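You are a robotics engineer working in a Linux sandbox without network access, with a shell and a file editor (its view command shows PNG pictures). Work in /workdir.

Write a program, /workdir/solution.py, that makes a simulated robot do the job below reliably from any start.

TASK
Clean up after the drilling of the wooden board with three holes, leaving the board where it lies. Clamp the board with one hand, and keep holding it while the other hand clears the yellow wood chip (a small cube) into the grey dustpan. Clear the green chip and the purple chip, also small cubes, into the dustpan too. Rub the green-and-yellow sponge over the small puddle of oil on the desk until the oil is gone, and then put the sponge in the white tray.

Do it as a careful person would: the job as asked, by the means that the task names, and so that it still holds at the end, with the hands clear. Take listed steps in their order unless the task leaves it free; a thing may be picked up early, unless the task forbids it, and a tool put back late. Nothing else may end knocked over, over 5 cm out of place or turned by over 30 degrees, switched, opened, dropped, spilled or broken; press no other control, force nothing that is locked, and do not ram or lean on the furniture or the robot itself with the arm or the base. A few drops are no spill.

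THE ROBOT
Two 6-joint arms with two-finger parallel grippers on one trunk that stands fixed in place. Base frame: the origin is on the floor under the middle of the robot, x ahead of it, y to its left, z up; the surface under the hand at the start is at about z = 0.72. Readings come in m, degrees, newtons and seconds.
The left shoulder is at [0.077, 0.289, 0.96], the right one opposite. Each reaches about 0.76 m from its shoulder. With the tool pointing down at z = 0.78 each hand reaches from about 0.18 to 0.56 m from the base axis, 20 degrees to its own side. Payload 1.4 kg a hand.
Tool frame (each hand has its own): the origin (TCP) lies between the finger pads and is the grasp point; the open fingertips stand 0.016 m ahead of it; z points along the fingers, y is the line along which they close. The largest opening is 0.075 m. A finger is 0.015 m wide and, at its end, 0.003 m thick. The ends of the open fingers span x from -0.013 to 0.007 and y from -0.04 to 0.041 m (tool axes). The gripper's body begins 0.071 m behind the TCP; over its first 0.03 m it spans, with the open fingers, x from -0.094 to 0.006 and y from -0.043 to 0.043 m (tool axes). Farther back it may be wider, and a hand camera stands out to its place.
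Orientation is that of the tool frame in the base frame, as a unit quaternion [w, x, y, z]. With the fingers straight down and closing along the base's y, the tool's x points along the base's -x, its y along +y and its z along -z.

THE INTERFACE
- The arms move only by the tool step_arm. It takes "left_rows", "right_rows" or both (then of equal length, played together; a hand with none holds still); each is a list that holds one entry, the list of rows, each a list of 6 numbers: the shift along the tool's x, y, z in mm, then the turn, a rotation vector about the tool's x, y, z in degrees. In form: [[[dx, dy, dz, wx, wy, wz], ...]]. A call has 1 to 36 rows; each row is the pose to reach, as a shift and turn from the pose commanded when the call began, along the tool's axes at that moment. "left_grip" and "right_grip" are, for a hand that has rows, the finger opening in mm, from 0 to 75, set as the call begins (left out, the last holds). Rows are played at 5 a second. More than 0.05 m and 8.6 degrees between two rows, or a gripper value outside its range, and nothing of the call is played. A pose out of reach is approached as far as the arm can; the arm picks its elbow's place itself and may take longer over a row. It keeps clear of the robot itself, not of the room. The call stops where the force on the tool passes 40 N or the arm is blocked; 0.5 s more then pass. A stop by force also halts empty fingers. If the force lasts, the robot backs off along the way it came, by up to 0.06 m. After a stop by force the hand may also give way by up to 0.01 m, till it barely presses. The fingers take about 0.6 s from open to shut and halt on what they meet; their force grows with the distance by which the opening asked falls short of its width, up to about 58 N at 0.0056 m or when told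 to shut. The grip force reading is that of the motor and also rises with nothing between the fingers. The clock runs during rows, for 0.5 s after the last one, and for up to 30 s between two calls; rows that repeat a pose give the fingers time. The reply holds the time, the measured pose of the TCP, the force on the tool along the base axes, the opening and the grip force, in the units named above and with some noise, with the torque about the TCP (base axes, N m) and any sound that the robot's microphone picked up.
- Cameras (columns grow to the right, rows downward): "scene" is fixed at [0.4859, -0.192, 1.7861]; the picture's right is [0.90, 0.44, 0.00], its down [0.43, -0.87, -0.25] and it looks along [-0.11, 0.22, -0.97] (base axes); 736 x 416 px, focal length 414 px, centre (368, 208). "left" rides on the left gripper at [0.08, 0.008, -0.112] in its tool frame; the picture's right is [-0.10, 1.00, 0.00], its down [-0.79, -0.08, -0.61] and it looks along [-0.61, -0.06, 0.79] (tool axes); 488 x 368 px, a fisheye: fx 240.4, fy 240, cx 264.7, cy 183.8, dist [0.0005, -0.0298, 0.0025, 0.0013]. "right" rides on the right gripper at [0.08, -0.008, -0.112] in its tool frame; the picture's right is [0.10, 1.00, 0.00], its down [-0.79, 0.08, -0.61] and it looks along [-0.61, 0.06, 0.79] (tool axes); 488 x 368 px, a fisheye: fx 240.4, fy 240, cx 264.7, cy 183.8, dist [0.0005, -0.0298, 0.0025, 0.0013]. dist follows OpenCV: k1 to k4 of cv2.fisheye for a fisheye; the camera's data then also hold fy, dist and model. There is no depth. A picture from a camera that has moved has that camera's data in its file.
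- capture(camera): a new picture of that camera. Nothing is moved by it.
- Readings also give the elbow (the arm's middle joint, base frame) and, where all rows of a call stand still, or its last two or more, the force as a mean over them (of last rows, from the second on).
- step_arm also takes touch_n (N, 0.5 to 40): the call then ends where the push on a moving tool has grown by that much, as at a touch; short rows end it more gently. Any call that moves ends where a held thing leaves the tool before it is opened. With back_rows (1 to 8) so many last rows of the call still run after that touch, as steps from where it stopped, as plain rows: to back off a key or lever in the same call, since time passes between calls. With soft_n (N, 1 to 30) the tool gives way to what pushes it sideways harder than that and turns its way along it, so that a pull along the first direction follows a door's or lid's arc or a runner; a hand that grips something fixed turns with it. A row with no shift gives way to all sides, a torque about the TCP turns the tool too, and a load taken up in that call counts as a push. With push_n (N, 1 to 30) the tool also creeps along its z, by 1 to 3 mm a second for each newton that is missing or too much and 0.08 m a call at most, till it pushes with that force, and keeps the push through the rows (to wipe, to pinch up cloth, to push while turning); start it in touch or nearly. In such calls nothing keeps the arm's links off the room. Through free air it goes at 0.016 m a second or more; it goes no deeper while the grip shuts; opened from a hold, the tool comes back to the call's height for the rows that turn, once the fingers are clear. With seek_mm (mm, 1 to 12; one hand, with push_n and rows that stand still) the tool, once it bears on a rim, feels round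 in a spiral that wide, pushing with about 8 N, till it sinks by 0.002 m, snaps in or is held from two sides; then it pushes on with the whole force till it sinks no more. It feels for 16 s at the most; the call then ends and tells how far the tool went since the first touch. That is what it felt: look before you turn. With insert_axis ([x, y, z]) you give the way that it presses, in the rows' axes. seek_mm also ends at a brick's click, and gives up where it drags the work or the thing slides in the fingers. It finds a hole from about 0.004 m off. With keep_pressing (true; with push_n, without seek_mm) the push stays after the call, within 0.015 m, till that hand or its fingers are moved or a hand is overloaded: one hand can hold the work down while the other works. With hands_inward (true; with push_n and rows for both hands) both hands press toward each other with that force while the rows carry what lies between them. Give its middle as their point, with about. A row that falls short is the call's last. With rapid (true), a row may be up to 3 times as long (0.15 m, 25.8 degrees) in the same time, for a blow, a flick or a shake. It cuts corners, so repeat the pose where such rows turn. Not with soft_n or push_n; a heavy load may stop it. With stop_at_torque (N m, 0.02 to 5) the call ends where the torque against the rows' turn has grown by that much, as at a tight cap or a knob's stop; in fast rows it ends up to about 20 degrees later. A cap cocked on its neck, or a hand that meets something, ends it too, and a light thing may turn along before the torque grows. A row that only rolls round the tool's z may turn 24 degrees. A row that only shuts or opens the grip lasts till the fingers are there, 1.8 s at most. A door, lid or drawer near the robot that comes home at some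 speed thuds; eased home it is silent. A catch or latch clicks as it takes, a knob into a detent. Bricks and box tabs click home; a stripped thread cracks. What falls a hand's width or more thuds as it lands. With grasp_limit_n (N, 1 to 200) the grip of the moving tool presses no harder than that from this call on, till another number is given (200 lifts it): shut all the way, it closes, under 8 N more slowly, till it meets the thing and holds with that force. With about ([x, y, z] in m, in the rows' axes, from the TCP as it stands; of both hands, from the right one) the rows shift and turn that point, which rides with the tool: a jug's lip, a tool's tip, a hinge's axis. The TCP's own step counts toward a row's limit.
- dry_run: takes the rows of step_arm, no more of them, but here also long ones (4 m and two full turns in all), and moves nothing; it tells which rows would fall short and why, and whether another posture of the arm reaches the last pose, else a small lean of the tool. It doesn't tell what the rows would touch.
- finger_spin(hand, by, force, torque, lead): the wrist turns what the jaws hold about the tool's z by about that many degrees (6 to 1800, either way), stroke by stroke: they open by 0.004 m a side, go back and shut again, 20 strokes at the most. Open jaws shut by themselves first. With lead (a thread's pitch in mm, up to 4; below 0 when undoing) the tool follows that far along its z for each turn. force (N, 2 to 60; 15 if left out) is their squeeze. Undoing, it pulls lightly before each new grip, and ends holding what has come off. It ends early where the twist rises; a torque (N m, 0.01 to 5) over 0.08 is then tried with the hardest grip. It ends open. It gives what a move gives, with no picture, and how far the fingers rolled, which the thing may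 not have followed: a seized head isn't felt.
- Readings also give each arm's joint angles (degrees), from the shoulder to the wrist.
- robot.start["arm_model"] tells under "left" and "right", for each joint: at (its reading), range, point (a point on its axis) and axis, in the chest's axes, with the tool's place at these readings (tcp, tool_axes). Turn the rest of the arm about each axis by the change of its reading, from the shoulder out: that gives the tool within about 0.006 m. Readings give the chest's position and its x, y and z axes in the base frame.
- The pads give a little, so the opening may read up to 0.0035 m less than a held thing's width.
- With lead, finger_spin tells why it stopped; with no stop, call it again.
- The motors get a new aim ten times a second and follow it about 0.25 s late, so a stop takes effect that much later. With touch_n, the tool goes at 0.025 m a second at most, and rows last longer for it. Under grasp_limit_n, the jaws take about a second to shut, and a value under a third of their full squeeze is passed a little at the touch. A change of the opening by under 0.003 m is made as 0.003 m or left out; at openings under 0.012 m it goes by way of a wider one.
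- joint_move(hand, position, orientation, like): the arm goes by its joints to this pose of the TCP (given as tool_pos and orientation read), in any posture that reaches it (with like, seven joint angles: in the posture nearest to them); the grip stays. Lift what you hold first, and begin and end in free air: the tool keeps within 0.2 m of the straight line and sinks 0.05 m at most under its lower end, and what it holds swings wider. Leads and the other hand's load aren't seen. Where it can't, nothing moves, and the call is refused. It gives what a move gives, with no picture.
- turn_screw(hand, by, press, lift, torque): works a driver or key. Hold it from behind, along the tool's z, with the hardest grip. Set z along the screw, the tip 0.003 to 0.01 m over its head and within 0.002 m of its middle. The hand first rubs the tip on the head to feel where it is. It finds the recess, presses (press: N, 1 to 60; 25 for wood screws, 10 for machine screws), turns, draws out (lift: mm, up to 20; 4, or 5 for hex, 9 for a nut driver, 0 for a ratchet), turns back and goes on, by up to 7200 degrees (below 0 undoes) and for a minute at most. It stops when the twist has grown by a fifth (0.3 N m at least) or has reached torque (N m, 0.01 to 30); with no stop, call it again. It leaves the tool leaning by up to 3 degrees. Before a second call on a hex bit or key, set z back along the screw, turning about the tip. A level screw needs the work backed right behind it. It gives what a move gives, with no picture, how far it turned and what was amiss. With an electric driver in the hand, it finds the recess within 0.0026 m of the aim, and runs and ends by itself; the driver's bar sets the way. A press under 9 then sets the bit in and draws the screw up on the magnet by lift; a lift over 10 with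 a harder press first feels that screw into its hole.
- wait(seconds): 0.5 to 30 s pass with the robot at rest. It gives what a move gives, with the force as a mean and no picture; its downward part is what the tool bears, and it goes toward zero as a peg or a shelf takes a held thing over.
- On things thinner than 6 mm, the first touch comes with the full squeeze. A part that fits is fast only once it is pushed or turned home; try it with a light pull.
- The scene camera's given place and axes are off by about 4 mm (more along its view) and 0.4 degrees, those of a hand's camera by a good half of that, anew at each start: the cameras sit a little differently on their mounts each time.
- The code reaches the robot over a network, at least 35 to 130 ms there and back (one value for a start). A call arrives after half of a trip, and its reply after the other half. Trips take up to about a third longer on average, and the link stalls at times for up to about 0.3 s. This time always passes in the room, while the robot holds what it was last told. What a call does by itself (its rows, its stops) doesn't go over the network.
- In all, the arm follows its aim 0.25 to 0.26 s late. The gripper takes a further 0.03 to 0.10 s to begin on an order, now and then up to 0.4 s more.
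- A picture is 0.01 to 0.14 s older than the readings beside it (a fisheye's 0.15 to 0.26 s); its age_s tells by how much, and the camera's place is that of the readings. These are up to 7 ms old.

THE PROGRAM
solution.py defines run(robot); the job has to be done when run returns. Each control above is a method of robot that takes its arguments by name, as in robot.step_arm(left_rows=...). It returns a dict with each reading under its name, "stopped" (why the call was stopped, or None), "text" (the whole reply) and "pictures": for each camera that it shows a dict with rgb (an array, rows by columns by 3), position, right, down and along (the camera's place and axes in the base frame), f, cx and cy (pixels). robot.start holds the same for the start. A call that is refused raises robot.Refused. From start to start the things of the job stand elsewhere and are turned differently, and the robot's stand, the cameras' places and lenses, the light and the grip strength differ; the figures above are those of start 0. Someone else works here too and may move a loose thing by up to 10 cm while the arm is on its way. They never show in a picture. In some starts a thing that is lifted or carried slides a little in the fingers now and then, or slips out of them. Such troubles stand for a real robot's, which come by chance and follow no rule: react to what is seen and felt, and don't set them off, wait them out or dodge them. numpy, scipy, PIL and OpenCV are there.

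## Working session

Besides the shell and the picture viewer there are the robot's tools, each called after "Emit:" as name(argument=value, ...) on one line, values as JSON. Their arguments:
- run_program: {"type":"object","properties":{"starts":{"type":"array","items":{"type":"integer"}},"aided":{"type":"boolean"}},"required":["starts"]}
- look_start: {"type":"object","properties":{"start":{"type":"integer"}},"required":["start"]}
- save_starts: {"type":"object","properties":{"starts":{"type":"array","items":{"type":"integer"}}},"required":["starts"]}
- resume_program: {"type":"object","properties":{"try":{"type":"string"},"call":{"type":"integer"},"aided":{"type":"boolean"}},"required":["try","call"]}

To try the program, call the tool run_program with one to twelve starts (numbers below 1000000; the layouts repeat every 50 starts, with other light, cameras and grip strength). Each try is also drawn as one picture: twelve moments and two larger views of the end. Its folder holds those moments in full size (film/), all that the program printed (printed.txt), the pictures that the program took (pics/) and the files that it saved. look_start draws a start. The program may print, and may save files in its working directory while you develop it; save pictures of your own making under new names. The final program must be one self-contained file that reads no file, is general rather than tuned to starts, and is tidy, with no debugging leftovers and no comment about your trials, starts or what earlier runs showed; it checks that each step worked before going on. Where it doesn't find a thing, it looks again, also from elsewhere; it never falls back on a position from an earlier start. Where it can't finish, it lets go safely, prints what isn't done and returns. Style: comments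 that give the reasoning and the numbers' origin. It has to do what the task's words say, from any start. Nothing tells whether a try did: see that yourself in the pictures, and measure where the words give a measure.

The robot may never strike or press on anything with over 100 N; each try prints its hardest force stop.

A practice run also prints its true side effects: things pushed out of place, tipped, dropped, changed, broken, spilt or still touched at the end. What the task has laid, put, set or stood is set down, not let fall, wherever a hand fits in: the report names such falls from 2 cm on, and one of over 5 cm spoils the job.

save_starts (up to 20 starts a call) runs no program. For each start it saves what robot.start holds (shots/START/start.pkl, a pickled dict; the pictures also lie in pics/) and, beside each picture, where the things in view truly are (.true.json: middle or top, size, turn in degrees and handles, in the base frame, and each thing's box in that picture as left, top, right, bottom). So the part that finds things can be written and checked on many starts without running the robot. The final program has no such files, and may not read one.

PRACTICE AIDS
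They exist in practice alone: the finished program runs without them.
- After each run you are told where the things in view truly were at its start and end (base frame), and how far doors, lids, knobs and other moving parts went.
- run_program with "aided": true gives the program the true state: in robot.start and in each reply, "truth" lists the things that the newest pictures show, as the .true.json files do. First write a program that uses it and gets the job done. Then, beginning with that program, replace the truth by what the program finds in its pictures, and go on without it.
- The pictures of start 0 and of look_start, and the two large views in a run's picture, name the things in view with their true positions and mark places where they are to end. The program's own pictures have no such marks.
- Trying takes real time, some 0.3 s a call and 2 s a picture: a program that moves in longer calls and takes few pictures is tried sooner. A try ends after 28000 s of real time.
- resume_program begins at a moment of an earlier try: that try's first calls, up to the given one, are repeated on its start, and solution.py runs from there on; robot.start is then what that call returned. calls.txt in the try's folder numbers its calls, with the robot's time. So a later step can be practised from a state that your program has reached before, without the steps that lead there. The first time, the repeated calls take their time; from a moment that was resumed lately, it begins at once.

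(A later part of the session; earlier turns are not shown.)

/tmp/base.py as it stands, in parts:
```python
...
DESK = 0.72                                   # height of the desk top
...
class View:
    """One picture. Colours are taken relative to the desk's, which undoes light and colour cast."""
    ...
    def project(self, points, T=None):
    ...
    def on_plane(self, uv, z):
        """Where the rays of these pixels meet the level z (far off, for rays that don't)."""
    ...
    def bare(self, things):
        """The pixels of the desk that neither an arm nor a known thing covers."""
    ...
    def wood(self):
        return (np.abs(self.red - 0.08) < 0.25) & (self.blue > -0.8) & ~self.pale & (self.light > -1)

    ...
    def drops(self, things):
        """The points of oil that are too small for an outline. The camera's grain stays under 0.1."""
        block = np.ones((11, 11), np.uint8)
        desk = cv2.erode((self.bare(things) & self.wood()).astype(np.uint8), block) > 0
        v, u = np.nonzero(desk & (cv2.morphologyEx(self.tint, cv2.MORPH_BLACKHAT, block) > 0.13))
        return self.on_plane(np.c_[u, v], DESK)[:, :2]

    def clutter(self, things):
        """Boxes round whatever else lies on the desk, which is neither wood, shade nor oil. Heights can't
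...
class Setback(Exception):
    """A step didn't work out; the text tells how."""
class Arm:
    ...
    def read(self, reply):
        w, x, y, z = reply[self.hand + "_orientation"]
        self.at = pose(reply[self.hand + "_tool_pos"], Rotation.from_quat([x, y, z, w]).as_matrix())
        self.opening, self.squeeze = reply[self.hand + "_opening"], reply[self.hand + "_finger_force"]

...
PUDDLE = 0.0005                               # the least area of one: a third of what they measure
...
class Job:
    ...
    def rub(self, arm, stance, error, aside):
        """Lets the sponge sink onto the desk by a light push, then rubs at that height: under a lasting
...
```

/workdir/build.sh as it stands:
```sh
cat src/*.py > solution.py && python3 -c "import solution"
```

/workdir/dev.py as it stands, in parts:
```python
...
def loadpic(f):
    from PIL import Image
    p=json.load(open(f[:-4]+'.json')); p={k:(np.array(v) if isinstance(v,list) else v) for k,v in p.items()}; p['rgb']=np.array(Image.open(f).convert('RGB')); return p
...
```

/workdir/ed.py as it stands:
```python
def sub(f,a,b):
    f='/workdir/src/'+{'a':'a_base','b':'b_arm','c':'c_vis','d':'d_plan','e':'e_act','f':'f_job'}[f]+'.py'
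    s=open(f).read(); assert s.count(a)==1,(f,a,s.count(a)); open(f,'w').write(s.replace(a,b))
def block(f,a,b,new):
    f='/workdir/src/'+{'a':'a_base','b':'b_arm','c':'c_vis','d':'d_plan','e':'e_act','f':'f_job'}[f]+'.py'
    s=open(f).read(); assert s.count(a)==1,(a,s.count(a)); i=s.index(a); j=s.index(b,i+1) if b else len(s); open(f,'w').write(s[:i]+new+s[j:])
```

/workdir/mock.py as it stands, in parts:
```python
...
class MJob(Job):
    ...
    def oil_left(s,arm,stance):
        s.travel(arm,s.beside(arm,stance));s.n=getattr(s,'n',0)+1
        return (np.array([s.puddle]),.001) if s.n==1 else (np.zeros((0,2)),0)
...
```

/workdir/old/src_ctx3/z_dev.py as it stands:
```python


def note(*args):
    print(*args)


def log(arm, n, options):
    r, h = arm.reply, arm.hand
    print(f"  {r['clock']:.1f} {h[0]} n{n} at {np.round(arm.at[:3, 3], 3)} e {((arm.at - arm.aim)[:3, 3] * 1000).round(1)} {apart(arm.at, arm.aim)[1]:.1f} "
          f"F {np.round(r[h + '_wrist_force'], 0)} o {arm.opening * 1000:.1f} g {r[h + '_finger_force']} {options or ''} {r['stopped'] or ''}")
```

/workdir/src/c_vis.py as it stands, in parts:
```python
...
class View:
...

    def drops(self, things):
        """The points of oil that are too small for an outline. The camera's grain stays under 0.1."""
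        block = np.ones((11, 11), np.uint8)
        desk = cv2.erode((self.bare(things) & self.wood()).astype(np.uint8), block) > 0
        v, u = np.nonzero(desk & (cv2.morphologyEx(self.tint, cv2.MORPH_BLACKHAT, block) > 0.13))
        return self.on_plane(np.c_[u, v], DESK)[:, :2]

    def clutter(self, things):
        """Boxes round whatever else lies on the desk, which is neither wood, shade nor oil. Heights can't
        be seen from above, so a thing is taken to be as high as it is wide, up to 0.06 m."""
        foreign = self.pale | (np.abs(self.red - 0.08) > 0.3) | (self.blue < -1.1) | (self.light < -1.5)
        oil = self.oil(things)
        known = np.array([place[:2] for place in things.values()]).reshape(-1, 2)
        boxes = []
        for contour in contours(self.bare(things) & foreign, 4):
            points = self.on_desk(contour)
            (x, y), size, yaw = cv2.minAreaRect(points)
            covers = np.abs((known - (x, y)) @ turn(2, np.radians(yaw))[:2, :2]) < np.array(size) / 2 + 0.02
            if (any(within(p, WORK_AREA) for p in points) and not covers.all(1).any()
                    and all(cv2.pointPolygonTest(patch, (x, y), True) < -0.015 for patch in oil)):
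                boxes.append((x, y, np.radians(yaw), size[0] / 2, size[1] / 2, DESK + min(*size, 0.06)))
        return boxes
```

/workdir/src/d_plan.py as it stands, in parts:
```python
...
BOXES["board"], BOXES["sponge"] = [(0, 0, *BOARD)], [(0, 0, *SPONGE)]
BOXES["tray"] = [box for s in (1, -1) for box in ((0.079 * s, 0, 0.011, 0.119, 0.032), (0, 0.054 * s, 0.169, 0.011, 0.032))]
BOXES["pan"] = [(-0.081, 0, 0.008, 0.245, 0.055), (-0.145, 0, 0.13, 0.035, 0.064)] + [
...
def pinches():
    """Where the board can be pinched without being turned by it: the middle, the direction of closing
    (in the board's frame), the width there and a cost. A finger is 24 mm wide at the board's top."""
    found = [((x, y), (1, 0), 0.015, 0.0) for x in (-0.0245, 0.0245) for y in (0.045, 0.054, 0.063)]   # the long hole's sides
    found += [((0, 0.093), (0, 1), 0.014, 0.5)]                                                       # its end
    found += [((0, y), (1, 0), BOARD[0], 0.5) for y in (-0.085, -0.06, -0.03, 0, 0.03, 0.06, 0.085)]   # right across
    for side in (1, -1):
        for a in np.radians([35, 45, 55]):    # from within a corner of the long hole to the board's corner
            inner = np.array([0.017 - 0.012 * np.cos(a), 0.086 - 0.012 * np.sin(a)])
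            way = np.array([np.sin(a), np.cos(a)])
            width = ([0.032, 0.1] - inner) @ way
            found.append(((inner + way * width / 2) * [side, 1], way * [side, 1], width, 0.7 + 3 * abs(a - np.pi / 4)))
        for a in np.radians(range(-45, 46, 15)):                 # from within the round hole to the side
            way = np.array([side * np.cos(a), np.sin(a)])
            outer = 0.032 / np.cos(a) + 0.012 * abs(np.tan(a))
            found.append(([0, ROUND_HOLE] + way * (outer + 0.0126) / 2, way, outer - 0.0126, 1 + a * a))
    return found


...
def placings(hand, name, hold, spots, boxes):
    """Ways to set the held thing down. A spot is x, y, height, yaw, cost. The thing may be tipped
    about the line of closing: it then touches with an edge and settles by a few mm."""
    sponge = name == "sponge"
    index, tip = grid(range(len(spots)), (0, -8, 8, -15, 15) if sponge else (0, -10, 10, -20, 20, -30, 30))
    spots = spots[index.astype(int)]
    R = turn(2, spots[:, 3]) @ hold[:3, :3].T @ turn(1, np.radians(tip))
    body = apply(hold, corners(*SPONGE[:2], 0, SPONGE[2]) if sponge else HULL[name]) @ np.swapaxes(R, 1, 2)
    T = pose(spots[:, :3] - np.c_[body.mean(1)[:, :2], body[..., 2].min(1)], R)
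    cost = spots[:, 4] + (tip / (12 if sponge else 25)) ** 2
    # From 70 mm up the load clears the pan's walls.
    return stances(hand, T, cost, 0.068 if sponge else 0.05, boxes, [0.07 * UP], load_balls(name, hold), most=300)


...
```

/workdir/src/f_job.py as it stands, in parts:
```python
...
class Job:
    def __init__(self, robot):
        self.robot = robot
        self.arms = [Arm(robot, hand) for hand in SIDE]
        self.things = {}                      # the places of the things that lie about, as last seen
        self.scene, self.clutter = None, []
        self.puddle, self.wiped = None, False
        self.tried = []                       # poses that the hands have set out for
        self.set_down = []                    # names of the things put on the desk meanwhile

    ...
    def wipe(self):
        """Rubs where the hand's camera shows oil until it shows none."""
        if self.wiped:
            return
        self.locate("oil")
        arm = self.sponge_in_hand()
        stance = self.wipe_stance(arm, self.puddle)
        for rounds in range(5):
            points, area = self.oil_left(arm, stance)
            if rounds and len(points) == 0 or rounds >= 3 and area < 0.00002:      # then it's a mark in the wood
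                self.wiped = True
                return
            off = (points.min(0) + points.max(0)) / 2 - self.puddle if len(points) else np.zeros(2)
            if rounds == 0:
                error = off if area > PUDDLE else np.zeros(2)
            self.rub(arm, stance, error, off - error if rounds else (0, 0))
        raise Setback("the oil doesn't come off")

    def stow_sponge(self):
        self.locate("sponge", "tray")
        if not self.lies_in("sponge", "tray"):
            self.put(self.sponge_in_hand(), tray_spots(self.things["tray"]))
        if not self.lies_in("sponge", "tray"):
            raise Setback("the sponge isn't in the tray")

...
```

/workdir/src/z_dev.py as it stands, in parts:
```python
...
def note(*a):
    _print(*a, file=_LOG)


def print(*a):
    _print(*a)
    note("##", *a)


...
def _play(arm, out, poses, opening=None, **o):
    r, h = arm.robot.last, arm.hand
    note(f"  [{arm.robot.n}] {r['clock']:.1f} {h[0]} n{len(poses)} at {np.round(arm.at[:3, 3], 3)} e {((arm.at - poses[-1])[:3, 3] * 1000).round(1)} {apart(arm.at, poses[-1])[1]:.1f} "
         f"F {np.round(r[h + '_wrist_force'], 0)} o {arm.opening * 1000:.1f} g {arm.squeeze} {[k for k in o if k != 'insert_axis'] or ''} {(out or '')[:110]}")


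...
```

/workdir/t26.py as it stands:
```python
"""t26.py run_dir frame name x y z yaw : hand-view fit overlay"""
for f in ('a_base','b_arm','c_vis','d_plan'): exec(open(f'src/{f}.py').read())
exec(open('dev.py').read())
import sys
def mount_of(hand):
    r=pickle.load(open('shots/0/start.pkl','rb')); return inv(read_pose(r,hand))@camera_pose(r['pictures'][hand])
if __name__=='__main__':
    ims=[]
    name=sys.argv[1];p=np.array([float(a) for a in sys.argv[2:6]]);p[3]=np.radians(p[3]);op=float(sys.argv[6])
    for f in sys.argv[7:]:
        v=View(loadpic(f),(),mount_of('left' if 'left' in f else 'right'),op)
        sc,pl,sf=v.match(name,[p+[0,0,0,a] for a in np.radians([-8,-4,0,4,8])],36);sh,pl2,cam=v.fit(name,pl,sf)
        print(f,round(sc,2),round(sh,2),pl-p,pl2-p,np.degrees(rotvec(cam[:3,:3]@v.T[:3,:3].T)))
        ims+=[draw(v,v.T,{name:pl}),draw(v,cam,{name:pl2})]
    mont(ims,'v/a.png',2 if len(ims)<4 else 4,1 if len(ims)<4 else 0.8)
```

Emit:
resume_program(try="015_start0", call=145, aided=true)

```text
start 0: the program ran to its end; ended at 264 s after 9 calls; force stops 0; side effects: none; picture: runs/016_start0/film.png
truly, at the start (base frame, m): fitting board middle [0.551, -0.111, 0.733], turned 114.0 degrees; yellow block middle [0.615, -0.082, 0.761], turned 159.0 degrees; dustpan top [0.487, 0.274, 0.725], turned -8.0 degrees; green block middle [0.287, 0.014, 0.735], turned 118.0 degrees; purple block middle [0.643, 0.032, 0.735], turned 80.0 degrees; sponge middle [0.528, -0.28, 0.736]; tray top [0.348, -0.279, 0.724], turned 75.0 degrees; sorting tray middle [0.348, -0.279, 0.736], turned 75.0 degrees; dustpan middle [0.45, 0.279, 0.752], turned -8.0 degrees
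truly, at the end (base frame, m): fitting board middle [0.552, -0.112, 0.733], turned 115.0 degrees; yellow block middle [0.479, 0.277, 0.739], turned 150.0 degrees; dustpan top [0.487, 0.274, 0.725], turned -8.0 degrees; green block middle [0.476, 0.221, 0.739], turned 104.0 degrees; purple block middle [0.515, 0.335, 0.739], turned -179.0 degrees; sponge middle [0.358, -0.285, 0.74]; tray top [0.348, -0.279, 0.724], turned 75.0 degrees; sorting tray middle [0.348, -0.279, 0.736], turned 75.0 degrees; USB cable middle [0.311, 0.66, 0.722]; USB cable connector middle [0.316, 0.67, 0.723], turned 0.0 degrees; dustpan middle [0.45, 0.279, 0.752], turned -8.0 degrees; ream of paper middle [0.62, 0.57, 0.746], turned 170.0 degrees
truly, parts that move: top black filing cabinet drawer slides from 0 (shut) to 415 (open) mm: 0 at the start, 0 to 0 on the way, 0 at the end
before [{"name": "sponge", "centre": [0.349, -0.279, 0.741], "corners": [[0.368, -0.329, 0.728], [0.391, -0.245, 0.728], [0.331, -0.229, 0.728], [0.308, -0.313, 0.728]], "top_z": 0.757}]
[0.3472, -0.2799, 0.7529] 0.0553 4.0 [1.2, -0.4, -0.8] None
56 [{"name": "sponge", "centre": [0.348, -0.278, 0.74], "corners": [[0.366, -0.329, 0.728], [0.389, -0.243, 0.727], [0.33, -0.228, 0.741], [0.307, -0.314, 0.727]], "top_z": 0.757}]
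[0.3472, -0.2802, 0.753] 0.0683 0.0 [1.3, 0.6, -1.1] None
68 [{"name": "sponge", "centre": [0.348, -0.279, 0.74], "corners": [[0.366, -0.329, 0.727], [0.388, -0.243, 0.741], [0.33, -0.228, 0.753], [0.308, -0.314, 0.727]], "top_z": 0.756}]
[0.3436, -0.2809, 0.7667] 0.0683 0.1 [1.6, 0.4, -1.8] None
up15 [{"name": "sponge", "centre": [0.347, -0.279, 0.741], "corners": [[0.364, -0.33, 0.728], [0.388, -0.243, 0.728], [0.33, -0.227, 0.753], [0.306, -0.314, 0.753]], "top_z": 0.757}]
[0.3426, -0.2834, 0.8057] 0.0683 0.0 [0.5, 0.9, -2.4] None
up55 [{"name": "sponge", "centre": [0.358, -0.285, 0.74], "corners": [[0.375, -0.336, 0.741], [0.399, -0.249, 0.753], [0.342, -0.233, 0.727], [0.317, -0.32, 0.753]], "top_z": 0.756}]
```

```bash
cd /workdir; cat > t33.py <<'EOF'
exec(open('t26.py').read().split("if __name__")[0])
import re
for d in sorted(glob.glob('runs/015_*')):
    for f in sorted(glob.glob(d+'/pics/1[2-9]*_right.png'))[:5]:
        w=View(loadpic(f),(),mount_of('right'),0.043)
        block=np.ones((11,11),np.uint8)
        desk=cv2.erode((w.bare({})&w.wood()).astype(np.uint8),block)>0
        v,u=np.indices(desk.shape); near=(np.abs(u-165)<45)&(np.abs(v-125)<50)&desk
        if near.sum()<3000: continue
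        b=cv2.morphologyEx(w.tint,cv2.MORPH_BLACKHAT,block)
        t2=cv2.GaussianBlur(w.tint,(0,0),1.0); b2=cv2.medianBlur(t2,5); 
        c=cv2.morphologyEx(t2,cv2.MORPH_BLACKHAT,block)
        print(f[5:],np.percentile(b[near],[50,99,100]).round(2),np.percentile(c[near],[50,99,100]).round(2))
EOF
python3 t33.py
```

```text
015_start0/pics/121_right.png [0.04 0.15 0.23] [0.02 0.1  0.15]
015_start0/pics/128_right.png [0.02 0.16 0.37] [0.01 0.14 0.3 ]
015_start0/pics/140_right.png [0.02 0.09 0.14] [0.01 0.06 0.1 ]
015_start0/pics/151_right.png [0.02 0.09 0.15] [0.01 0.07 0.11]
015_start0/pics/163_right.png [0.02 0.08 0.13] [0.01 0.06 0.1 ]
015_start16/pics/172_right.png [0.01 0.11 0.49] [0.   0.12 0.4 ]
015_start16/pics/184_right.png [0.01 0.26 0.54] [0.   0.25 0.44]
015_start4/pics/120_right.png [0.01 0.08 0.12] [0.01 0.06 0.08]
015_start4/pics/125_right.png [0.01 0.08 0.13] [0.01 0.05 0.08]
015_start4/pics/133_right.png [0.01 0.06 0.1 ] [0.01 0.04 0.07]
015_start4/pics/145_right.png [0.01 0.06 0.08] [0.01 0.04 0.06]
015_start4/pics/156_right.png [0.01 0.05 0.07] [0.01 0.04 0.05]
015_start8/pics/127_right.png [0.01 0.06 0.08] [0.   0.05 0.06]
015_start8/pics/131_right.png [0.01 0.06 0.09] [0.   0.05 0.06]
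015_start8/pics/142_right.png [0.01 0.16 0.36] [0.01 0.15 0.29]
015_start8/pics/153_right.png [0.01 0.06 0.09] [0.   0.05 0.07]
015_start8/pics/164_right.png [0.01 0.07 0.09] [0.   0.05 0.07]
```

```bash
cd /workdir; python3 - <<'EOF'
from ed import *
block('c','    def drops(self, things):','    def clutter(', '''    def drops(self, things):
        """The points of oil that are too small for an outline, yellow or glinting. A drop of 2 mm
        changes the tint by 0.27; the camera's grain changes it by 0.15 at most."""
        block = np.ones((11, 11), np.uint8)
        wood = cv2.morphologyEx(self.wood().astype(np.uint8), cv2.MORPH_CLOSE, block)
        desk = cv2.erode(wood & self.bare(things), block) > 0
        v, u = np.nonzero(desk & (np.abs(self.tint - cv2.medianBlur(np.uint8(np.clip(self.tint * 100 + 128, 0, 255)), 15) / 100 + 1.28) > 0.2))
        return self.on_plane(np.c_[u, v], DESK)[:, :2]

''')
sub('c','''        v, u = np.nonzero(desk & (np.abs(self.tint - cv2.medianBlur(np.uint8(np.clip(self.tint * 100 + 128, 0, 255)), 15) / 100 + 1.28) > 0.2))
''','''        change = np.maximum(*(cv2.morphologyEx(self.tint, way, block) for way in (cv2.MORPH_BLACKHAT, cv2.MORPH_TOPHAT)))
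        v, u = np.nonzero(desk & (change > 0.2))
''')
sub('d','(0, 0.054 * s, 0.169, 0.011, 0.032)','(0, 0.056 * s, 0.169, 0.007, 0.032)')
sub('d','0.068 if sponge else 0.05','0.075 if sponge else 0.05')
sub('d','way * [side, 1], width, 0.7 + 3 * abs(a - np.pi / 4)))','way * [side, 1], width, 3.5 + 3 * abs(a - np.pi / 4)))')
sub('d','way, outer - 0.0126, 1 + a * a))','way, outer - 0.0126, 1 + 5 * abs(a)))')
sub('f','self.puddle, self.wiped = None, False','self.puddle, self.rubs, self.wiped = None, 0, False')
block('f','        for rounds in range(5):','    def stow_sponge', '''        error = np.zeros(2)
        for _ in range(5):
            points, area = self.oil_left(arm, stance)
            if self.rubs and len(points) == 0 or self.rubs >= 4 and area < 0.00002:      # then it's a mark in the wood
                self.wiped = True
                return
            off = (points.min(0) + points.max(0)) / 2 - self.puddle if len(points) else error
            if not self.rubs:                 # the whole puddle is the landmark that tells the hand's error
                error = off = off if area > PUDDLE else error
            self.rub(arm, stance, error, off - error)
            self.rubs += 1
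        raise Setback("the oil doesn't come off")

''')
s=open('src/z_dev.py').read()
s=s.replace('''{(out or '')[:110]}")
''','''{(out or '')[:60]}")
    if out == "it fell short" or out and "left the tool" not in out and "touch_n" not in o:
        note("TEXT", r["text"][:900].replace("\\n", " | "))
''')
open('src/z_dev.py','w').write(s)
EOF
sh build.sh; cat mock.py | head -70; python3 t33.py >/dev/null; cat > t34.py <<'EOF'
exec(open('t26.py').read().split("if __name__")[0])
for d in sorted(glob.glob('runs/015_*')):
    for f in sorted(glob.glob(d+'/pics/1[2-9]*_right.png'))[2:6]:
        w=View(loadpic(f),(),mount_of('right'),0.043)
        p=w.project(np.c_[(d:=w.drops({})),np.full(len(d),DESK)]) if len(w.drops({})) else np.zeros((0,2))
        print(f[5:],((np.abs(p[:,0]-160)<45)&(np.abs(p[:,1]-125)<50)).sum(),end='; ')
EOF
python3 t34.py
```

```text
"""Kinematic dry run of the job's logic on the saved layouts."""
import sys,os,io
for f in ('a_base','b_arm','c_vis','d_plan','e_act','f_job'): exec(open(f'src/{f}.py').read())
exec(open('dev.py').read())
def _desc(T):
    R = T[:3, :3]; y = R[:, 1]; h = np.degrees(np.arctan2(-y[0], y[1])); M = turn(2, -np.radians(h)) @ R
    return "h%+.0f l%.0f" % (h, np.degrees(np.arctan2(M[0, 2], -M[2, 2])))
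class Fake:
    class Refused(Exception): pass
    def __init__(s,n):
        s.start=pickle.load(open(f'shots/{n}/start.pkl','rb'));s.T={h:read_pose(s.start,h) for h in SIDE};s.o={h:.075 for h in SIDE};s.g={h:0 for h in SIDE};s.t=0;s.calls=0
    def reply(s):
        r={'stopped':None}
        for h in SIDE:
            x,y,z,w=Rotation.from_matrix(s.T[h][:3,:3]).as_quat();r.update({h+'_tool_pos':s.T[h][:3,3],h+'_orientation':[w,x,y,z],h+'_opening':s.o[h],h+'_finger_force':s.g[h]})
        return r
    def wait(s,seconds): return s.reply()
    def capture(s,camera): return {'pictures':s.start['pictures']}
    def step_arm(s,**k):
        s.calls+=1
        for h in SIDE:
            if h+'_rows' in k:
                rows=np.array(k[h+'_rows'][0]);P=s.T[h]@pose(rows[:,:3]/1000,Rotation.from_rotvec(np.radians(rows[:,3:])).as_matrix());s.t+=len(P)/5+.5
                for A,B in zip([s.T[h]]+list(P),P):
                    d,a=apart(A,B)
                    if d>.05 or a>8.6: raise s.Refused(f'row {d} {a}')
                if slack(joints(h,P)).min()<-1: s.notes.append(f'reach{slack(joints(h,P)).min():.0f}')
                s.T[h]=P[-1]
                if h+'_grip' in k:
                    g=k[h+'_grip']/1000;s.o[h]=g if g else .03;s.g[h]=10 if k.get('grasp_limit_n',200)<100 else 0
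        return s.reply()
class MJob(Job):
    def spot(s,view,name):
        if name=='oil':
            if not Job.spot(s,view,name): s.puddle=apply(placed(s.truth["tray"]*[1,1,1,0]),[0,.2,0])[:2]
            return True
        if name not in s.things: s.things[name]=s.truth[name]
        return True
    def survey(s):
        out=Job.survey(s)
        if not hasattr(s,'first'):
            s.first=View(s.robot.start['pictures']['scene'],s.b0);th=dict(s.things)
            for k in th:
                f=s.first.find(k,th,th[k])
                if f: th[k]=f[0]
            s.cl=s.first.clutter(th);s.puddle=None;keep=s.things;s.things=th;s.spot(s.first,'oil');s.things=keep
        s.scene,s.clutter=s.first,s.cl
        if CLEAN: s.scene.bare=lambda th,v=s.scene:View.bare(v,th)
        return out
    def sight(s,arm,name,T,needed=True): return T
    def put(s,arm,spots):
        nm=arm.load;Job.put(s,arm,spots)
        if s.things[nm][2]==DESK: s.robot.notes.append(f"@{s.things[nm][:2].round(2)}")
    def oil_left(s,arm,stance):
        s.travel(arm,s.beside(arm,stance));s.n=getattr(s,'n',0)+1
        return (np.array([s.puddle]),.001) if s.n==1 else (np.zeros((0,2)),0)
    def plan(s,arm,name,goals,partners=None):
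        t=time.time();o=Job.plan(s,arm,name,goals,partners)
        if partners is not None or name!='yellow': s.robot.notes.append(f"{arm.hand[0]}:{name[:3]} {o[0]:.1f}"+(f" {_desc(o[1].T)}" if o[0]>3 and o[1] else '')+(f" gap{1000*gaps(o[1].balls[None],o[2].balls[None])[0,0]:.0f}" if partners and o[1] else '')+(f' {time.time()-t:.0f}s' if time.time()-t>8 else ''))
        return o
CLEAN=False
if __name__=='__main__':
  _p=print
  for n in [int(a) for a in sys.argv[1:]] or range(50):
    r=Fake(n);r.notes=[];j=MJob(r);j.truth=true_things(n);j.b0=np.vstack([a.balls() for a in j.arms]);t=time.time()
    print=lambda *a:r.notes.append(' '.join(map(str,a))[:70])
    j.run()
    _p(n,' | '.join(r.notes).replace('The job is done.','ok'),j.set_down or '',f'{time.time()-t:.0f}s',flush=True)
015_start0/pics/140_right.png 0; 015_start0/pics/151_right.png 0; 015_start0/pics/163_right.png 0; 015_start0/pics/166_right.png 0; 015_start16/pics/162_right.png 562; 015_start16/pics/172_right.png 64; 015_start16/pics/184_right.png 163; 015_start16/pics/186_right.png 0; 015_start4/pics/133_right.png 0; 015_start4/pics/145_right.png 0; 015_start4/pics/156_right.png 0; 015_start4/pics/159_right.png 0; 015_start8/pics/142_right.png 50; 015_start8/pics/153_right.png 0; 015_start8/pics/164_right.png 0; 015_start8/pics/175_right.png 0; 
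```

Emit:
run_program(starts=[8,2,3,12,22,30])

```text
start 8: the program ran to its end; ended at 296 s after 201 calls; force stops 0; side effects: none; picture: runs/017_start8/film.png
truly, at the start (base frame, m): fitting board middle [0.512, -0.035, 0.733], turned -134.0 degrees; yellow block middle [0.462, 0.014, 0.761], turned -89.0 degrees; dustpan top [0.441, 0.297, 0.725], turned -168.0 degrees; green block middle [0.274, 0.07, 0.735], turned 120.0 degrees; purple block middle [0.631, 0.11, 0.735], turned 31.0 degrees; sponge middle [0.418, -0.277, 0.736]; tray top [0.276, -0.191, 0.724], turned 0.0 degrees; sorting tray middle [0.276, -0.191, 0.736], turned 0.0 degrees; dustpan middle [0.478, 0.305, 0.752], turned -168.0 degrees
truly, at the end (base frame, m): fitting board middle [0.513, -0.036, 0.733], turned -135.0 degrees; yellow block middle [0.439, 0.296, 0.739], turned 2.0 degrees; dustpan top [0.441, 0.298, 0.725], turned -168.0 degrees; green block middle [0.429, 0.356, 0.739], turned -74.0 degrees; purple block middle [0.451, 0.232, 0.739], turned -1.0 degrees; sponge middle [0.284, -0.198, 0.74]; tray top [0.276, -0.191, 0.724], turned 0.0 degrees; dustpan middle [0.478, 0.306, 0.752], turned -168.0 degrees; sorting tray middle [0.276, -0.191, 0.736], turned 0.0 degrees; ream of paper middle [0.57, 0.62, 0.746], turned 170.0 degrees
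truly, parts that move: top black filing cabinet drawer slides from 0 (shut) to 415 (open) mm: 0 at the start, 0 to 0 on the way, 0 at the end; pedestal top drawer slides from 0 (shut) to 400 (open) mm: 0 at the start, 0 to 0 on the way, 0 at the end
Setback: the right arm was stopped: it fell short
Setback: the right arm was stopped: it fell short
Setback: the right arm was stopped: it fell short
Setback: the right arm was stopped: it fell short
Setback: the right arm was stopped: it fell short
Setback: the right arm was stopped: it fell short
Setback: the right arm was stopped: it fell short
Setback: no hand has a way to take the sponge to the tray
Setback: no hand has a way to take the sponge to the tray
Setback: no hand has a way to take the sponge to the tray
Setback: no hand has a way to take the sponge to the tray
Setback: no hand has a way to take the sponge to the tray
Setback: no hand has a way to take the sponge to the tray
Setback: no hand has a way to take the sponge to the tray
Not done: the oil isn't wiped up.

start 2: the program ran to its end; ended at 282 s after 165 calls; force stops 0; side effects: none; picture: runs/017_start2/film.png
truly, at the start (base frame, m): fitting board middle [0.499, -0.118, 0.733], turned -28.0 degrees; yellow block middle [0.466, -0.18, 0.761], turned 17.0 degrees; dustpan top [0.611, 0.159, 0.725], turned 0.0 degrees; green block middle [0.303, -0.041, 0.735], turned -114.0 degrees; purple block middle [0.606, -0.088, 0.735], turned 68.0 degrees; sponge middle [0.57, -0.378, 0.736]; tray top [0.334, -0.315, 0.724], turned 91.0 degrees; sorting tray middle [0.334, -0.315, 0.736], turned 91.0 degrees; dustpan middle [0.573, 0.158, 0.752], turned 0.0 degrees
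truly, at the end (base frame, m): fitting board middle [0.5, -0.119, 0.733], turned -28.0 degrees; yellow block middle [0.602, 0.195, 0.739], turned -35.0 degrees; dustpan top [0.611, 0.159, 0.725], turned 0.0 degrees; green block middle [0.586, 0.136, 0.738], turned 3.0 degrees; purple block middle [0.656, 0.138, 0.739], turned 117.0 degrees; sponge middle [0.334, -0.315, 0.74]; tray top [0.334, -0.315, 0.724], turned 91.0 degrees; sorting tray middle [0.334, -0.315, 0.736], turned 91.0 degrees; USB cable middle [0.311, 0.61, 0.722]; USB cable connector middle [0.316, 0.62, 0.723], turned 0.0 degrees; USB cable connector middle [0.257, 0.668, 0.723], turned 180.0 degrees; ream of paper middle [0.62, 0.52, 0.746], turned 170.0 degrees
truly, parts that move: top black filing cabinet drawer slides from 0 (shut) to 415 (open) mm: 0 at the start, 0 to 0 on the way, 0 at the end
Setback: the left hand doesn't see the purple
Setback: the left arm was stopped: it fell short
The job is done.

start 3: the program ran to its end; ended at 288 s after 177 calls; force stops 0; side effects: none; picture: runs/017_start3/film.png
truly, at the start (base frame, m): fitting board middle [0.487, -0.059, 0.733], turned 16.0 degrees; yellow block middle [0.506, -0.127, 0.761], turned 61.0 degrees; dustpan top [0.526, 0.278, 0.725], turned 9.0 degrees; green block middle [0.275, 0.072, 0.735], turned 88.0 degrees; purple block middle [0.636, -0.042, 0.735], turned 93.0 degrees; sponge middle [0.5, -0.302, 0.736]; tray top [0.323, -0.269, 0.724], turned -149.0 degrees; sorting tray middle [0.323, -0.269, 0.736], turned -149.0 degrees; dustpan middle [0.489, 0.272, 0.752], turned 9.0 degrees
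truly, at the end (base frame, m): fitting board middle [0.486, -0.06, 0.733], turned 15.0 degrees; yellow block middle [0.52, 0.281, 0.739], turned -45.0 degrees; dustpan top [0.526, 0.278, 0.725], turned 9.0 degrees; green block middle [0.545, 0.243, 0.739], turned 105.0 degrees; purple block middle [0.509, 0.352, 0.739], turned 72.0 degrees; sponge middle [0.321, -0.267, 0.74]; tray top [0.323, -0.269, 0.724], turned -149.0 degrees; USB cable middle [0.311, 0.66, 0.722]; sorting tray middle [0.323, -0.269, 0.736], turned -149.0 degrees; USB cable connector middle [0.316, 0.67, 0.723], turned 0.0 degrees; USB cable connector middle [0.257, 0.718, 0.723], turned 180.0 degrees; dustpan middle [0.489, 0.272, 0.752], turned 9.0 degrees; ream of paper middle [0.62, 0.57, 0.746], turned 170.0 degrees
truly, parts that move: top black filing cabinet drawer slides from 0 (shut) to 415 (open) mm: 0 at the start, 0 to 0 on the way, 0 at the end
The job is done.

start 12: the program ran to its end; ended at 450 s after 269 calls; force stops 0; side effects: none; picture: runs/017_start12/film.png
truly, at the start (base frame, m): fitting board middle [0.53, -0.043, 0.733], turned 36.0 degrees; yellow block middle [0.571, -0.1, 0.761], turned 81.0 degrees; dustpan top [0.497, 0.214, 0.725], turned 4.0 degrees; green block middle [0.346, -0.001, 0.735], turned -101.0 degrees; purple block middle [0.659, -0.031, 0.735], turned 13.0 degrees; sponge middle [0.534, -0.309, 0.736]; tray top [0.365, -0.254, 0.724], turned -89.0 degrees; sorting tray middle [0.365, -0.254, 0.736], turned -89.0 degrees; dustpan middle [0.459, 0.211, 0.752], turned 4.0 degrees
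truly, at the end (base frame, m): fitting board middle [0.533, -0.041, 0.733], turned 37.0 degrees; yellow block middle [0.489, 0.246, 0.739], turned 102.0 degrees; dustpan top [0.497, 0.214, 0.725], turned 4.0 degrees; green block middle [0.491, 0.166, 0.739], turned -15.0 degrees; purple block middle [0.456, 0.278, 0.738], turned 74.0 degrees; sponge middle [0.367, -0.257, 0.74]; tray top [0.365, -0.253, 0.724], turned -89.0 degrees; USB cable middle [0.311, 0.66, 0.722]; USB cable connector middle [0.316, 0.67, 0.723], turned 0.0 degrees; sorting tray middle [0.365, -0.253, 0.736], turned -89.0 degrees; dustpan middle [0.459, 0.211, 0.752], turned 4.0 degrees; ream of paper middle [0.62, 0.57, 0.746], turned 170.0 degrees
truly, parts that move: top black filing cabinet drawer slides from 0 (shut) to 415 (open) mm: 0 at the start, 0 to 0 on the way, 0 at the end
Setback: the right arm was stopped: stopped in row 2 (right hand): the held thing left the tool; the commanded pose is now the measured one
Setback: the right arm was stopped: stopped in row 4 (right hand): the held thing left the tool; the commanded pose is now the measured one
Setback: the right arm was stopped: stopped in row 4 (right hand): the held thing left the tool; the commanded pose is now the measured one
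Setback: the right arm was stopped: stopped in row 4 (right hand): the held thing left the tool; the commanded pose is now the measured one
Setback: the right arm was stopped: stopped in row 4 (right hand): the held thing left the tool; the commanded pose is now the measured one
Setback: the right arm was stopped: stopped in row 4 (right hand): the held thing left the tool; the commanded pose is now the measured one
Setback: the right arm was stopped: stopped in row 5 (right hand): the held thing left the tool; the commanded pose is now the measured one
The job is done.

start 22: the program ran to its end; ended at 460 s after 271 calls; force stops 0; side effects: none; picture: runs/017_start22/film.png
truly, at the start (base frame, m): fitting board middle [0.613, -0.123, 0.733], turned 103.0 degrees; yellow block middle [0.681, -0.108, 0.761], turned 148.0 degrees; dustpan top [0.596, 0.278, 0.725], turned -178.0 degrees; green block middle [0.452, -0.005, 0.735], turned -50.0 degrees; purple block middle [0.681, 0.11, 0.735], turned -56.0 degrees; sponge middle [0.668, -0.294, 0.736]; tray top [0.385, -0.29, 0.724], turned 54.0 degrees; sorting tray middle [0.385, -0.29, 0.736], turned 54.0 degrees; dustpan middle [0.634, 0.279, 0.752], turned -178.0 degrees
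truly, at the end (base frame, m): fitting board middle [0.616, -0.124, 0.733], turned 102.0 degrees; yellow block middle [0.593, 0.211, 0.739], turned -179.0 degrees; dustpan top [0.596, 0.278, 0.725], turned -178.0 degrees; green block middle [0.589, 0.279, 0.739], turned -30.0 degrees; purple block middle [0.614, 0.342, 0.739], turned -20.0 degrees; sponge middle [0.406, -0.29, 0.74]; tray top [0.386, -0.29, 0.724], turned 54.0 degrees; USB cable middle [0.361, 0.66, 0.722]; USB cable connector middle [0.366, 0.669, 0.723], turned 0.0 degrees; sorting tray middle [0.386, -0.29, 0.736], turned 54.0 degrees; USB cable connector middle [0.307, 0.718, 0.723], turned 180.0 degrees; dustpan middle [0.634, 0.279, 0.752], turned -178.0 degrees
truly, parts that move: top black filing cabinet drawer slides from 0 (shut) to 415 (open) mm: 0 at the start, 0 to 0 on the way, 0 at the end; pedestal top drawer slides from 0 (shut) to 400 (open) mm: 0 at the start, 0 to 0 on the way, 0 at the end
Setback: the right arm was stopped: it fell short
Setback: the right arm was stopped: stopped in row 24 (right hand): the arm was blocked; the commanded pose is now the measured one
Setback: the right hand doesn't see the yellow
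Setback: the right arm was stopped: stopped in row 24 (right hand): the arm was blocked; the commanded pose is now the measured one
Setback: the right hand doesn't see the yellow
Setback: the right hand doesn't see the yellow
Setback: the right hand doesn't see the yellow
Setback: the hand on the board is in the way
Setback: the hand on the board is in the way
The job is done.

start 30: the program ran to its end; ended at 2169 s after 1384 calls; force stops 0; side effects: fit board was pushed out of place; sponge was let fall 2 cm into its place; picture: runs/017_start30/film.png
truly, at the start (base frame, m): fitting board middle [0.531, -0.065, 0.733], turned 2.0 degrees; yellow block middle [0.534, -0.135, 0.761], turned 47.0 degrees; dustpan top [0.68, 0.29, 0.725], turned 176.0 degrees; green block middle [0.369, 0.004, 0.735], turned 62.0 degrees; purple block middle [0.687, -0.106, 0.735], turned -129.0 degrees; sponge middle [0.633, -0.295, 0.736]; tray top [0.462, -0.288, 0.724], turned 107.0 degrees; sorting tray middle [0.462, -0.288, 0.736], turned 107.0 degrees
truly, at the end (base frame, m): fitting board middle [0.351, -0.055, 0.733], turned 67.0 degrees; yellow block middle [0.671, 0.288, 0.739], turned -104.0 degrees; dustpan top [0.68, 0.29, 0.725], turned 176.0 degrees; green block middle [0.675, 0.222, 0.739], turned 179.0 degrees; purple block middle [0.68, 0.353, 0.739], turned 0.0 degrees; sponge middle [0.587, -0.118, 0.753]; tray top [0.462, -0.288, 0.724], turned 107.0 degrees; USB cable middle [0.361, 0.66, 0.722]; USB cable connector middle [0.366, 0.669, 0.723], turned 0.0 degrees; USB cable connector middle [0.307, 0.718, 0.723], turned 180.0 degrees; sorting tray middle [0.462, -0.288, 0.736], turned 107.0 degrees
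truly, parts that move: top black filing cabinet drawer slides from 0 (shut) to 415 (open) mm: 0 at the start, 0 to 0 on the way, 0 at the end; pedestal top drawer slides from 0 (shut) to 400 (open) mm: 0 at the start, 0 to 0 on the way, 0 at the end
oesn't get to the purple
Setback: the right arm was stopped: stopped in row 17 (right hand): the arm was blocked; the commanded pose is now the measured one
Setback: the sponge can't be taken across its width
Setback: the right arm was stopped: stopped in row 6 (right hand): the held thing left the tool; the commanded pose is now the measured one
Setback: the sponge can't be taken across its width
Setback: the left arm was stopped: stopped in row 5 (left hand): the held thing left the tool; the commanded pose is now the measured one
Setback: the sponge can't be taken across its width
Setback: the sponge can't be taken across its width
Setback: the sponge can't be taken across its width
Setback: the left arm was stopped: stopped in row 5 (left hand): the held thing left the tool; the commanded pose is now the measured one
Setback: the sponge can't be taken across its width
Setback: the right arm was stopped: stopped in row 5 (right hand): the held thing left the tool; the commanded pose is now the measured one
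Setback: the sponge can't be taken across its width
Setback: the left arm was stopped: stopped in row 6 (left hand): the held thing left the tool; the commanded pose is now the measured one
Setback: the right arm was stopped: stopped in row 4 (right hand): the held thing left the tool; the commanded pose is now the measured one
Setback: the right arm was stopped: stopped in row 2 (right hand): the held thing left the tool; the commanded pose is now the measured one
Setback: the sponge can't be taken across its width
Setback: the left arm was stopped: stopped in row 10 (left hand): the held thing left the tool; the commanded pose is now the measured one
Setback: the sponge can't be taken across its width
Setback: the left arm was stopped: stopped in row 6 (left hand): the held thing left the tool; the commanded pose is now the measured one
Setback: the right hand doesn't see the sponge
Setback: the left arm was stopped: stopped in row 7 (left hand): the held thing left the tool; the commanded pose is now the measured one
Setback: the right hand doesn't see the sponge
Setback: the left hand doesn't see the sponge
Setback: the right hand doesn't see the sponge
Setback: the right hand doesn't see the sponge
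Setback: the right hand doesn't see the sponge
Setback: the right hand doesn't see the sponge
Setback: the right hand doesn't see the sponge
Setback: the right hand doesn't see the sponge
Not done: the oil isn't wiped up; the sponge isn't in the tray.
```

```bash
cd /workdir; grep -h -B1 -m1 TEXT runs/017_start8/log.txt | cut -c1-700; echo; grep -h -B14 -A3 -m1 "doesn't see the purple" runs/017_start2/log.txt | cut -c1-230;  grep -h -B8 -m1 TEXT runs/017_start2/log.txt | cut -c1-600
```

```text
  [114] 179.9 r n49 at [ 0.291 -0.054  0.748] e [  2.9 -30.5  -1.6] 4.3 F [4. 3. 2.] o 44.8 g 5.7  it fell short
TEXT clock: 179.9 | left_tool_pos: [0.2673, 0.4707, 0.9766] | left_orientation: [-0.009, -0.176, 0.984, 0.0] | left_wrist_force: [1.0, 0.8, 0.0] | left_torque: [0.02, 0.01, 0.04] | left_opening: 0.0506 | left_finger_force: 0.0 | left_joint angles: [-36.5, 9.1, 0.0, 95.7, 76.1, 90.5, -16.3] | left_elbow: [0.11, 0.3371, 1.221] | right_tool_pos: [0.2906, -0.0544, 0.7484] | right_orientation: [0.058, 0.004, 0.998, 0.034] | right_wrist_force: [3.9, 3.1, 1.7] | right_torque: [0.05, 0.02, 0.05] | right_opening: 0.0448 | right_finger_force: 5.7 | right_joint angles: [42.5, 34.0, 0.0, 117.8, 20.8, 91.6, 42.8] | right_elbow: [0.184, -0.1869, 1.1789] | right hand out of reach, approached as far as the 

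  [71] capture left
sight green [-5.3 -9.2  0. ] 3.5 dz 6.5 tilt [-0.1 -0.1] share 0.98
  [73] 127.8 l n26 at [0.272 0.471 0.98 ] e [1.9 1.3 0.5] 0.4 F [4. 1. 2.] o 50.4 g 0.0  
  [74] capture scene
survey boa(0.501 -0.112 0.720 332) pan(0.612 0.166 0.720 0) tra(0.336 -0.307 0.720 91) spo(0.571 -0.368 0.720 132) pur(0.606 -0.080 0.720 72) yel(0.603 0.202 0.725 -112) gre(0.587 0.143 0.725 4) unseen set() oil [ 0.348628   -0.12
plan left purple 1.4 0.1s pick 0.8 [ 0.596 -0.077  0.741] h-18 l45 c0 partner 0.0 [ 0.271 -0.469  0.981] h-20 l0 c1 gap 380
  [76] 136.7 l n37 at [ 0.594 -0.075  0.799] e [-2.   1.9  7.2] 0.8 F [-6.  6.  2.] o 60.4 g 0.2  
  [77] capture left
sight purple [  4.6 -12.    0. ] -2.4 dz 3.6 tilt [ 0.2 -0.6] share 0.79
  [78] 138.2 l n3 at [ 0.604 -0.088  0.787] e [1.7 2.4 6. ] 0.9 F [ 1. -1.  1.] o 60.4 g 0.1  
  [79] 139.6 l n4 at [ 0.604 -0.091  0.769] e [ 4.8 -0.1 14.8] 1.5 F [-0.  0.  2.] o 60.4 g 0.0  
  [80] 140.5 l n2 at [ 0.593 -0.084  0.741] e [-2.5  4.5 -4.2] 0.8 F [-7.  6.  0.] o 60.4 g 0.1  
  [81] capture left
sight purple NONE None
## Setback: the left hand doesn't see the purple
  [83] 142.5 l n1 at [ 0.594 -0.084  0.742] e [-2.3  4.2 -3.8] 0.8 F [-7.  5.  0.] o 60.4 g 0.1 ['grasp_limit_n'] 
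  [84] 144.2 l n6 at [ 0.598 -0.087  0.777] e [ -2.9   1.1 -10.5] 0.8 F [ 2.  0. -3.] o 60.4 g 0.1  
  [86] 153.0 l n38 at [0.272 0.471 0.979] e [ 1.9  1.4 -1.1] 0.4 F [3. 3. 1.] o 60.4 g 0.0  
  [87] capture scene
survey boa(0.501 -0.112 0.720 332) pan(0.611 0.166 0.720 0) tra(0.336 -0.307 0.720 91) spo(0.571 -0.368 0.720 132) yel(0.603 0.201 0.725 -122) gre(0.587 0.143 0.725 5) pur(0.606 -0.080 0.720 71) unseen set() oil [ 0.348628   -0.12444334] clutter 3
plan left purple 2.2 0.2s pick 0.8 [ 0.596 -0.076  0.741] h-19 l45 c0 partner 0.0 [ 0.271 -0.469  0.981] h-20 l0 c1 gap 381
  [89] 162.1 l n37 at [ 0.593 -0.079  0.799] e [-2.6 -2.7  7.4] 0.5 F [-6.  4.  1.] o 60.4 g 0.1  
  [90] capture left
sight purple [ 10.4 -16.9   0. ] 2.5 dz 5.1 tilt [-1.4 -1. ] share 0.88
  [91] 163.2 l n3 at [ 0.603 -0.086  0.793] e [-5.5  5.5 13.8] 2.2 F [-5.  4.  2.] o 60.4 g 0.1  
  [92] 163.9 l n4 at [ 0.606 -0.087  0.792] e [-6.  12.3 47.5] 4.4 F [-3.  2.  1.] o 60.4 g 0.0  it fell short
TEXT clock: 163.9 | left_tool_pos: [0.6056, -0.087, 0.7925] | left_orientation: [0.383, 0.145, 0.911, -0.057] | left_wrist_force: [-2.8, 2.5, 1.0] | left_torque: [-0.07, -0.09, -0.06] | left_opening: 0.0604 | left_finger_force: 0.0 | left_joint angles: [38.0, 85.2, 0.0, 15.8, 35.4, 104.5, 14.1] | left_elbow: [0.2829, 0.126, 0.982] | left hand out of reach, approached as far as the arm can: row 1 (row 1: the arm is stretched; short by 0.011 m and 1.0 degrees) | right_tool_pos: [0.2712, -0.4689, 0.981] | right_orientation: [0.003, 0.171, 0.985, 0.005] | right_wrist_force: [0.4, -0.6, 0.5] | righ
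```

```bash
cd /workdir; grep -h -m1 TEXT runs/017_start8/log.txt | cut -c660-; python3 - <<'EOF'
import pickle,json
r=pickle.load(open('shots/0/start.pkl','rb'))
m=r['arm_model']['right']
for j in (m['joints'] if 'joints' in m else m): print(j if not isinstance(j,str) else (j,m[j]))
EOF
echo; grep -n -B3 -A2 "Setback" runs/017_start12/log.txt | grep -v "^--" | cut -c1-170 | head -30
```

```text
d out of reach, approached as far as the arm can: row 8 (row 8: the arm would meet the robot's body; short by 0.017 m and 0.0 degrees) | right joints allow a turn about the tool's z of: [70.0, -170.0] | chest position: [-0.0001, -0.0002, 0.9598] | chest axes: [[1.0, 0.0, 0.0], [0.0, 1.
('at', [17.36, 15.5, 0.0, 96.02, 68.25, 89.62, 17.35])
('range', [[-148.0, 173.0], [-88.0, 118.0], [0.0, 0.0], [2.0, 175.0], [-88.0, 88.0], [2.0, 178.0], [-118.0, 118.0]])
('point', [[0.06, -0.3, -0.0409], [0.0791, -0.294, 0.0], [0.0791, -0.294, 0.0], [0.1464, -0.2729, 0.2544], [0.385, -0.1984, 0.2203], [0.423, -0.1865, 0.1465], [0.3853, -0.198, 0.111]])
('axis', [[0.0, 0.0, 1.0], [-0.2984, 0.9544, 0.0], [0.0, 0.0, 0.0], [-0.2984, 0.9544, 0.0], [-0.2984, 0.9544, 0.0], [-0.9544, -0.2984, -0.0039], [0.0018, 0.0074, -1.0]])
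('slides', [False, False, False, False, False, False, False])
('tcp', [0.3416, -0.1971, -0.02])
('tool_axes', [[-1.0, -0.0003, -0.0018], [-0.0003, 1.0, 0.0074], [0.0018, 0.0074, -1.0]])

167-arrived sponge
168-  [141] 219.1 r n1 at [ 0.528 -0.303  0.748] e [-2.6 -3.3 -2.7] 0.9 F [-3.  0. -0.] o 44.2 g 6.6 ['grasp_limit_n'] 
169-  [142] 220.4 r n6 at [ 0.522 -0.303  0.752] e [ -6.3   0.3 -47.4] 1.8 F [-0.  0.  0.] o 44.2 g 6.5  stopped in row 2 (right hand): the held thing left the tool;
170:## Setback: the right arm was stopped: stopped in row 2 (right hand): the held thing left the tool; the commanded pose is now the measured one
171-  [144] capture scene
172-survey boa(0.532 -0.045 0.720 38) pan(0.496 0.209 0.720 4) tra(0.365 -0.257 0.720 91) yel(0.494 0.233 0.725 -75) gre(0.490 0.162 0.725 -13) pur(0.454 0.274 0.725 -16)
179-  [150] 232.6 r n10 at [ 0.348 -0.078  0.746] e [ 2.6  1.6 -6.4] 0.8 F [-1. -2.  3.] o 44.2 g 7.4 ['push_n'] 
180-  [153] 244.3 r n49 at [ 0.344 -0.079  0.744] e [11.   7.9 -1.8] 2.5 F [4. 2. 2.] o 44.2 g 7.2  
181-  [154] 246.0 r n9 at [ 0.335 -0.086  0.767] e [-12.2  -7.8 -51.4] 1.2 F [ 1. -1.  0.] o 44.2 g 6.2  stopped in row 4 (right hand): the held thing left the tool;
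182:## Setback: the right arm was stopped: stopped in row 4 (right hand): the held thing left the tool; the commanded pose is now the measured one
183-  [156] capture scene
184-survey boa(0.532 -0.045 0.720 38) pan(0.496 0.209 0.720 4) tra(0.365 -0.257 0.720 91) yel(0.494 0.233 0.725 -75) gre(0.490 0.162 0.725 -13) pur(0.454 0.274 0.725 -15)
191-  [162] 256.4 r n10 at [ 0.346 -0.08   0.746] e [ 1.9  1.9 -7.2] 0.8 F [-4. -0.  4.] o 44.2 g 6.7 ['push_n'] 
192-  [165] 267.9 r n49 at [ 0.341 -0.081  0.745] e [ 9.7  7.3 -1.2] 2.4 F [4. 0. 2.] o 44.2 g 7.4  
193-  [166] 269.6 r n9 at [ 0.332 -0.09   0.767] e [-12.1  -9.8 -51.8] 1.3 F [ 0.  1. -0.] o 44.2 g 6.4  stopped in row 4 (right hand): the held thing left the tool;
194:## Setback: the right arm was stopped: stopped in row 4 (right hand): the held thing left the tool; the commanded pose is now the measured one
195-  [168] capture scene
196-survey boa(0.532 -0.045 0.720 38) pan(0.496 0.209 0.720 4) tra(0.365 -0.257 0.720 91) yel(0.494 0.233 0.725 -75) gre(0.490 0.162 0.725 -13) pur(0.454 0.274 0.725 -16)
203-  [174] 280.4 r n10 at [ 0.342 -0.081  0.746] e [-1.3  1.  -7.6] 0.1 F [-2. -1.  4.] o 44.2 g 6.9 ['push_n'] 
204-  [177] 291.9 r n49 at [ 0.34  -0.08   0.745] e [11.8  8.7 -0.9] 3.1 F [3. 2. 2.] o 44.2 g 6.8  
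205-  [178] 293.1 r n9 at [ 0.334 -0.088  0.769] e [-10.9  -8.1 -50. ] 1.4 F [-0. -0. -3.] o 44.2 g 6.1  stopped in row 4 (right hand): the held thing left the tool;
206:## Setback: the right arm was stopped: stopped in row 4 (right hand): the held thing left the tool; the commanded pose is now the measured one
207-  [180] capture scene
208-survey boa(0.532 -0.045 0.720 38) pan(0.496 0.209 0.720 4) tra(0.365 -0.257 0.720 91) yel(0.494 0.233 0.725 -75) gre(0.490 0.162 0.725 -13) pur(0.454 0.274 0.725 -15)
215-  [186] 303.6 r n10 at [ 0.344 -0.08   0.746] e [ 2.6  2.7 -5.8] 0.8 F [-1.  1.  4.] o 44.2 g 7.9 ['push_n'] 
216-  [189] 315.1 r n49 at [ 0.34  -0.081  0.744] e [ 9.6  7.5 -1.7] 2.3 F [4. 2. 2.] o 44.2 g 7.2  
217-  [190] 316.8 r n9 at [ 0.332 -0.089  0.767] e [-12.6  -9.3 -51.6] 1.5 F [-0. -1. -1.] o 44.2 g 6.2  stopped in row 4 (right hand): the held thing left the tool;
218:## Setback: the right arm was stopped: stopped in row 4 (right hand): the held thing left the tool; the commanded pose is now the measured one
219-  [192] capture scene
220-survey boa(0.532 -0.045 0.720 38) pan(0.496 0.209 0.720 4) tra(0.365 -0.257 0.720 91) yel(0.494 0.233 0.725 -75) gre(0.490 0.162 0.725 -13) pur(0.454 0.274 0.725 -16)
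```

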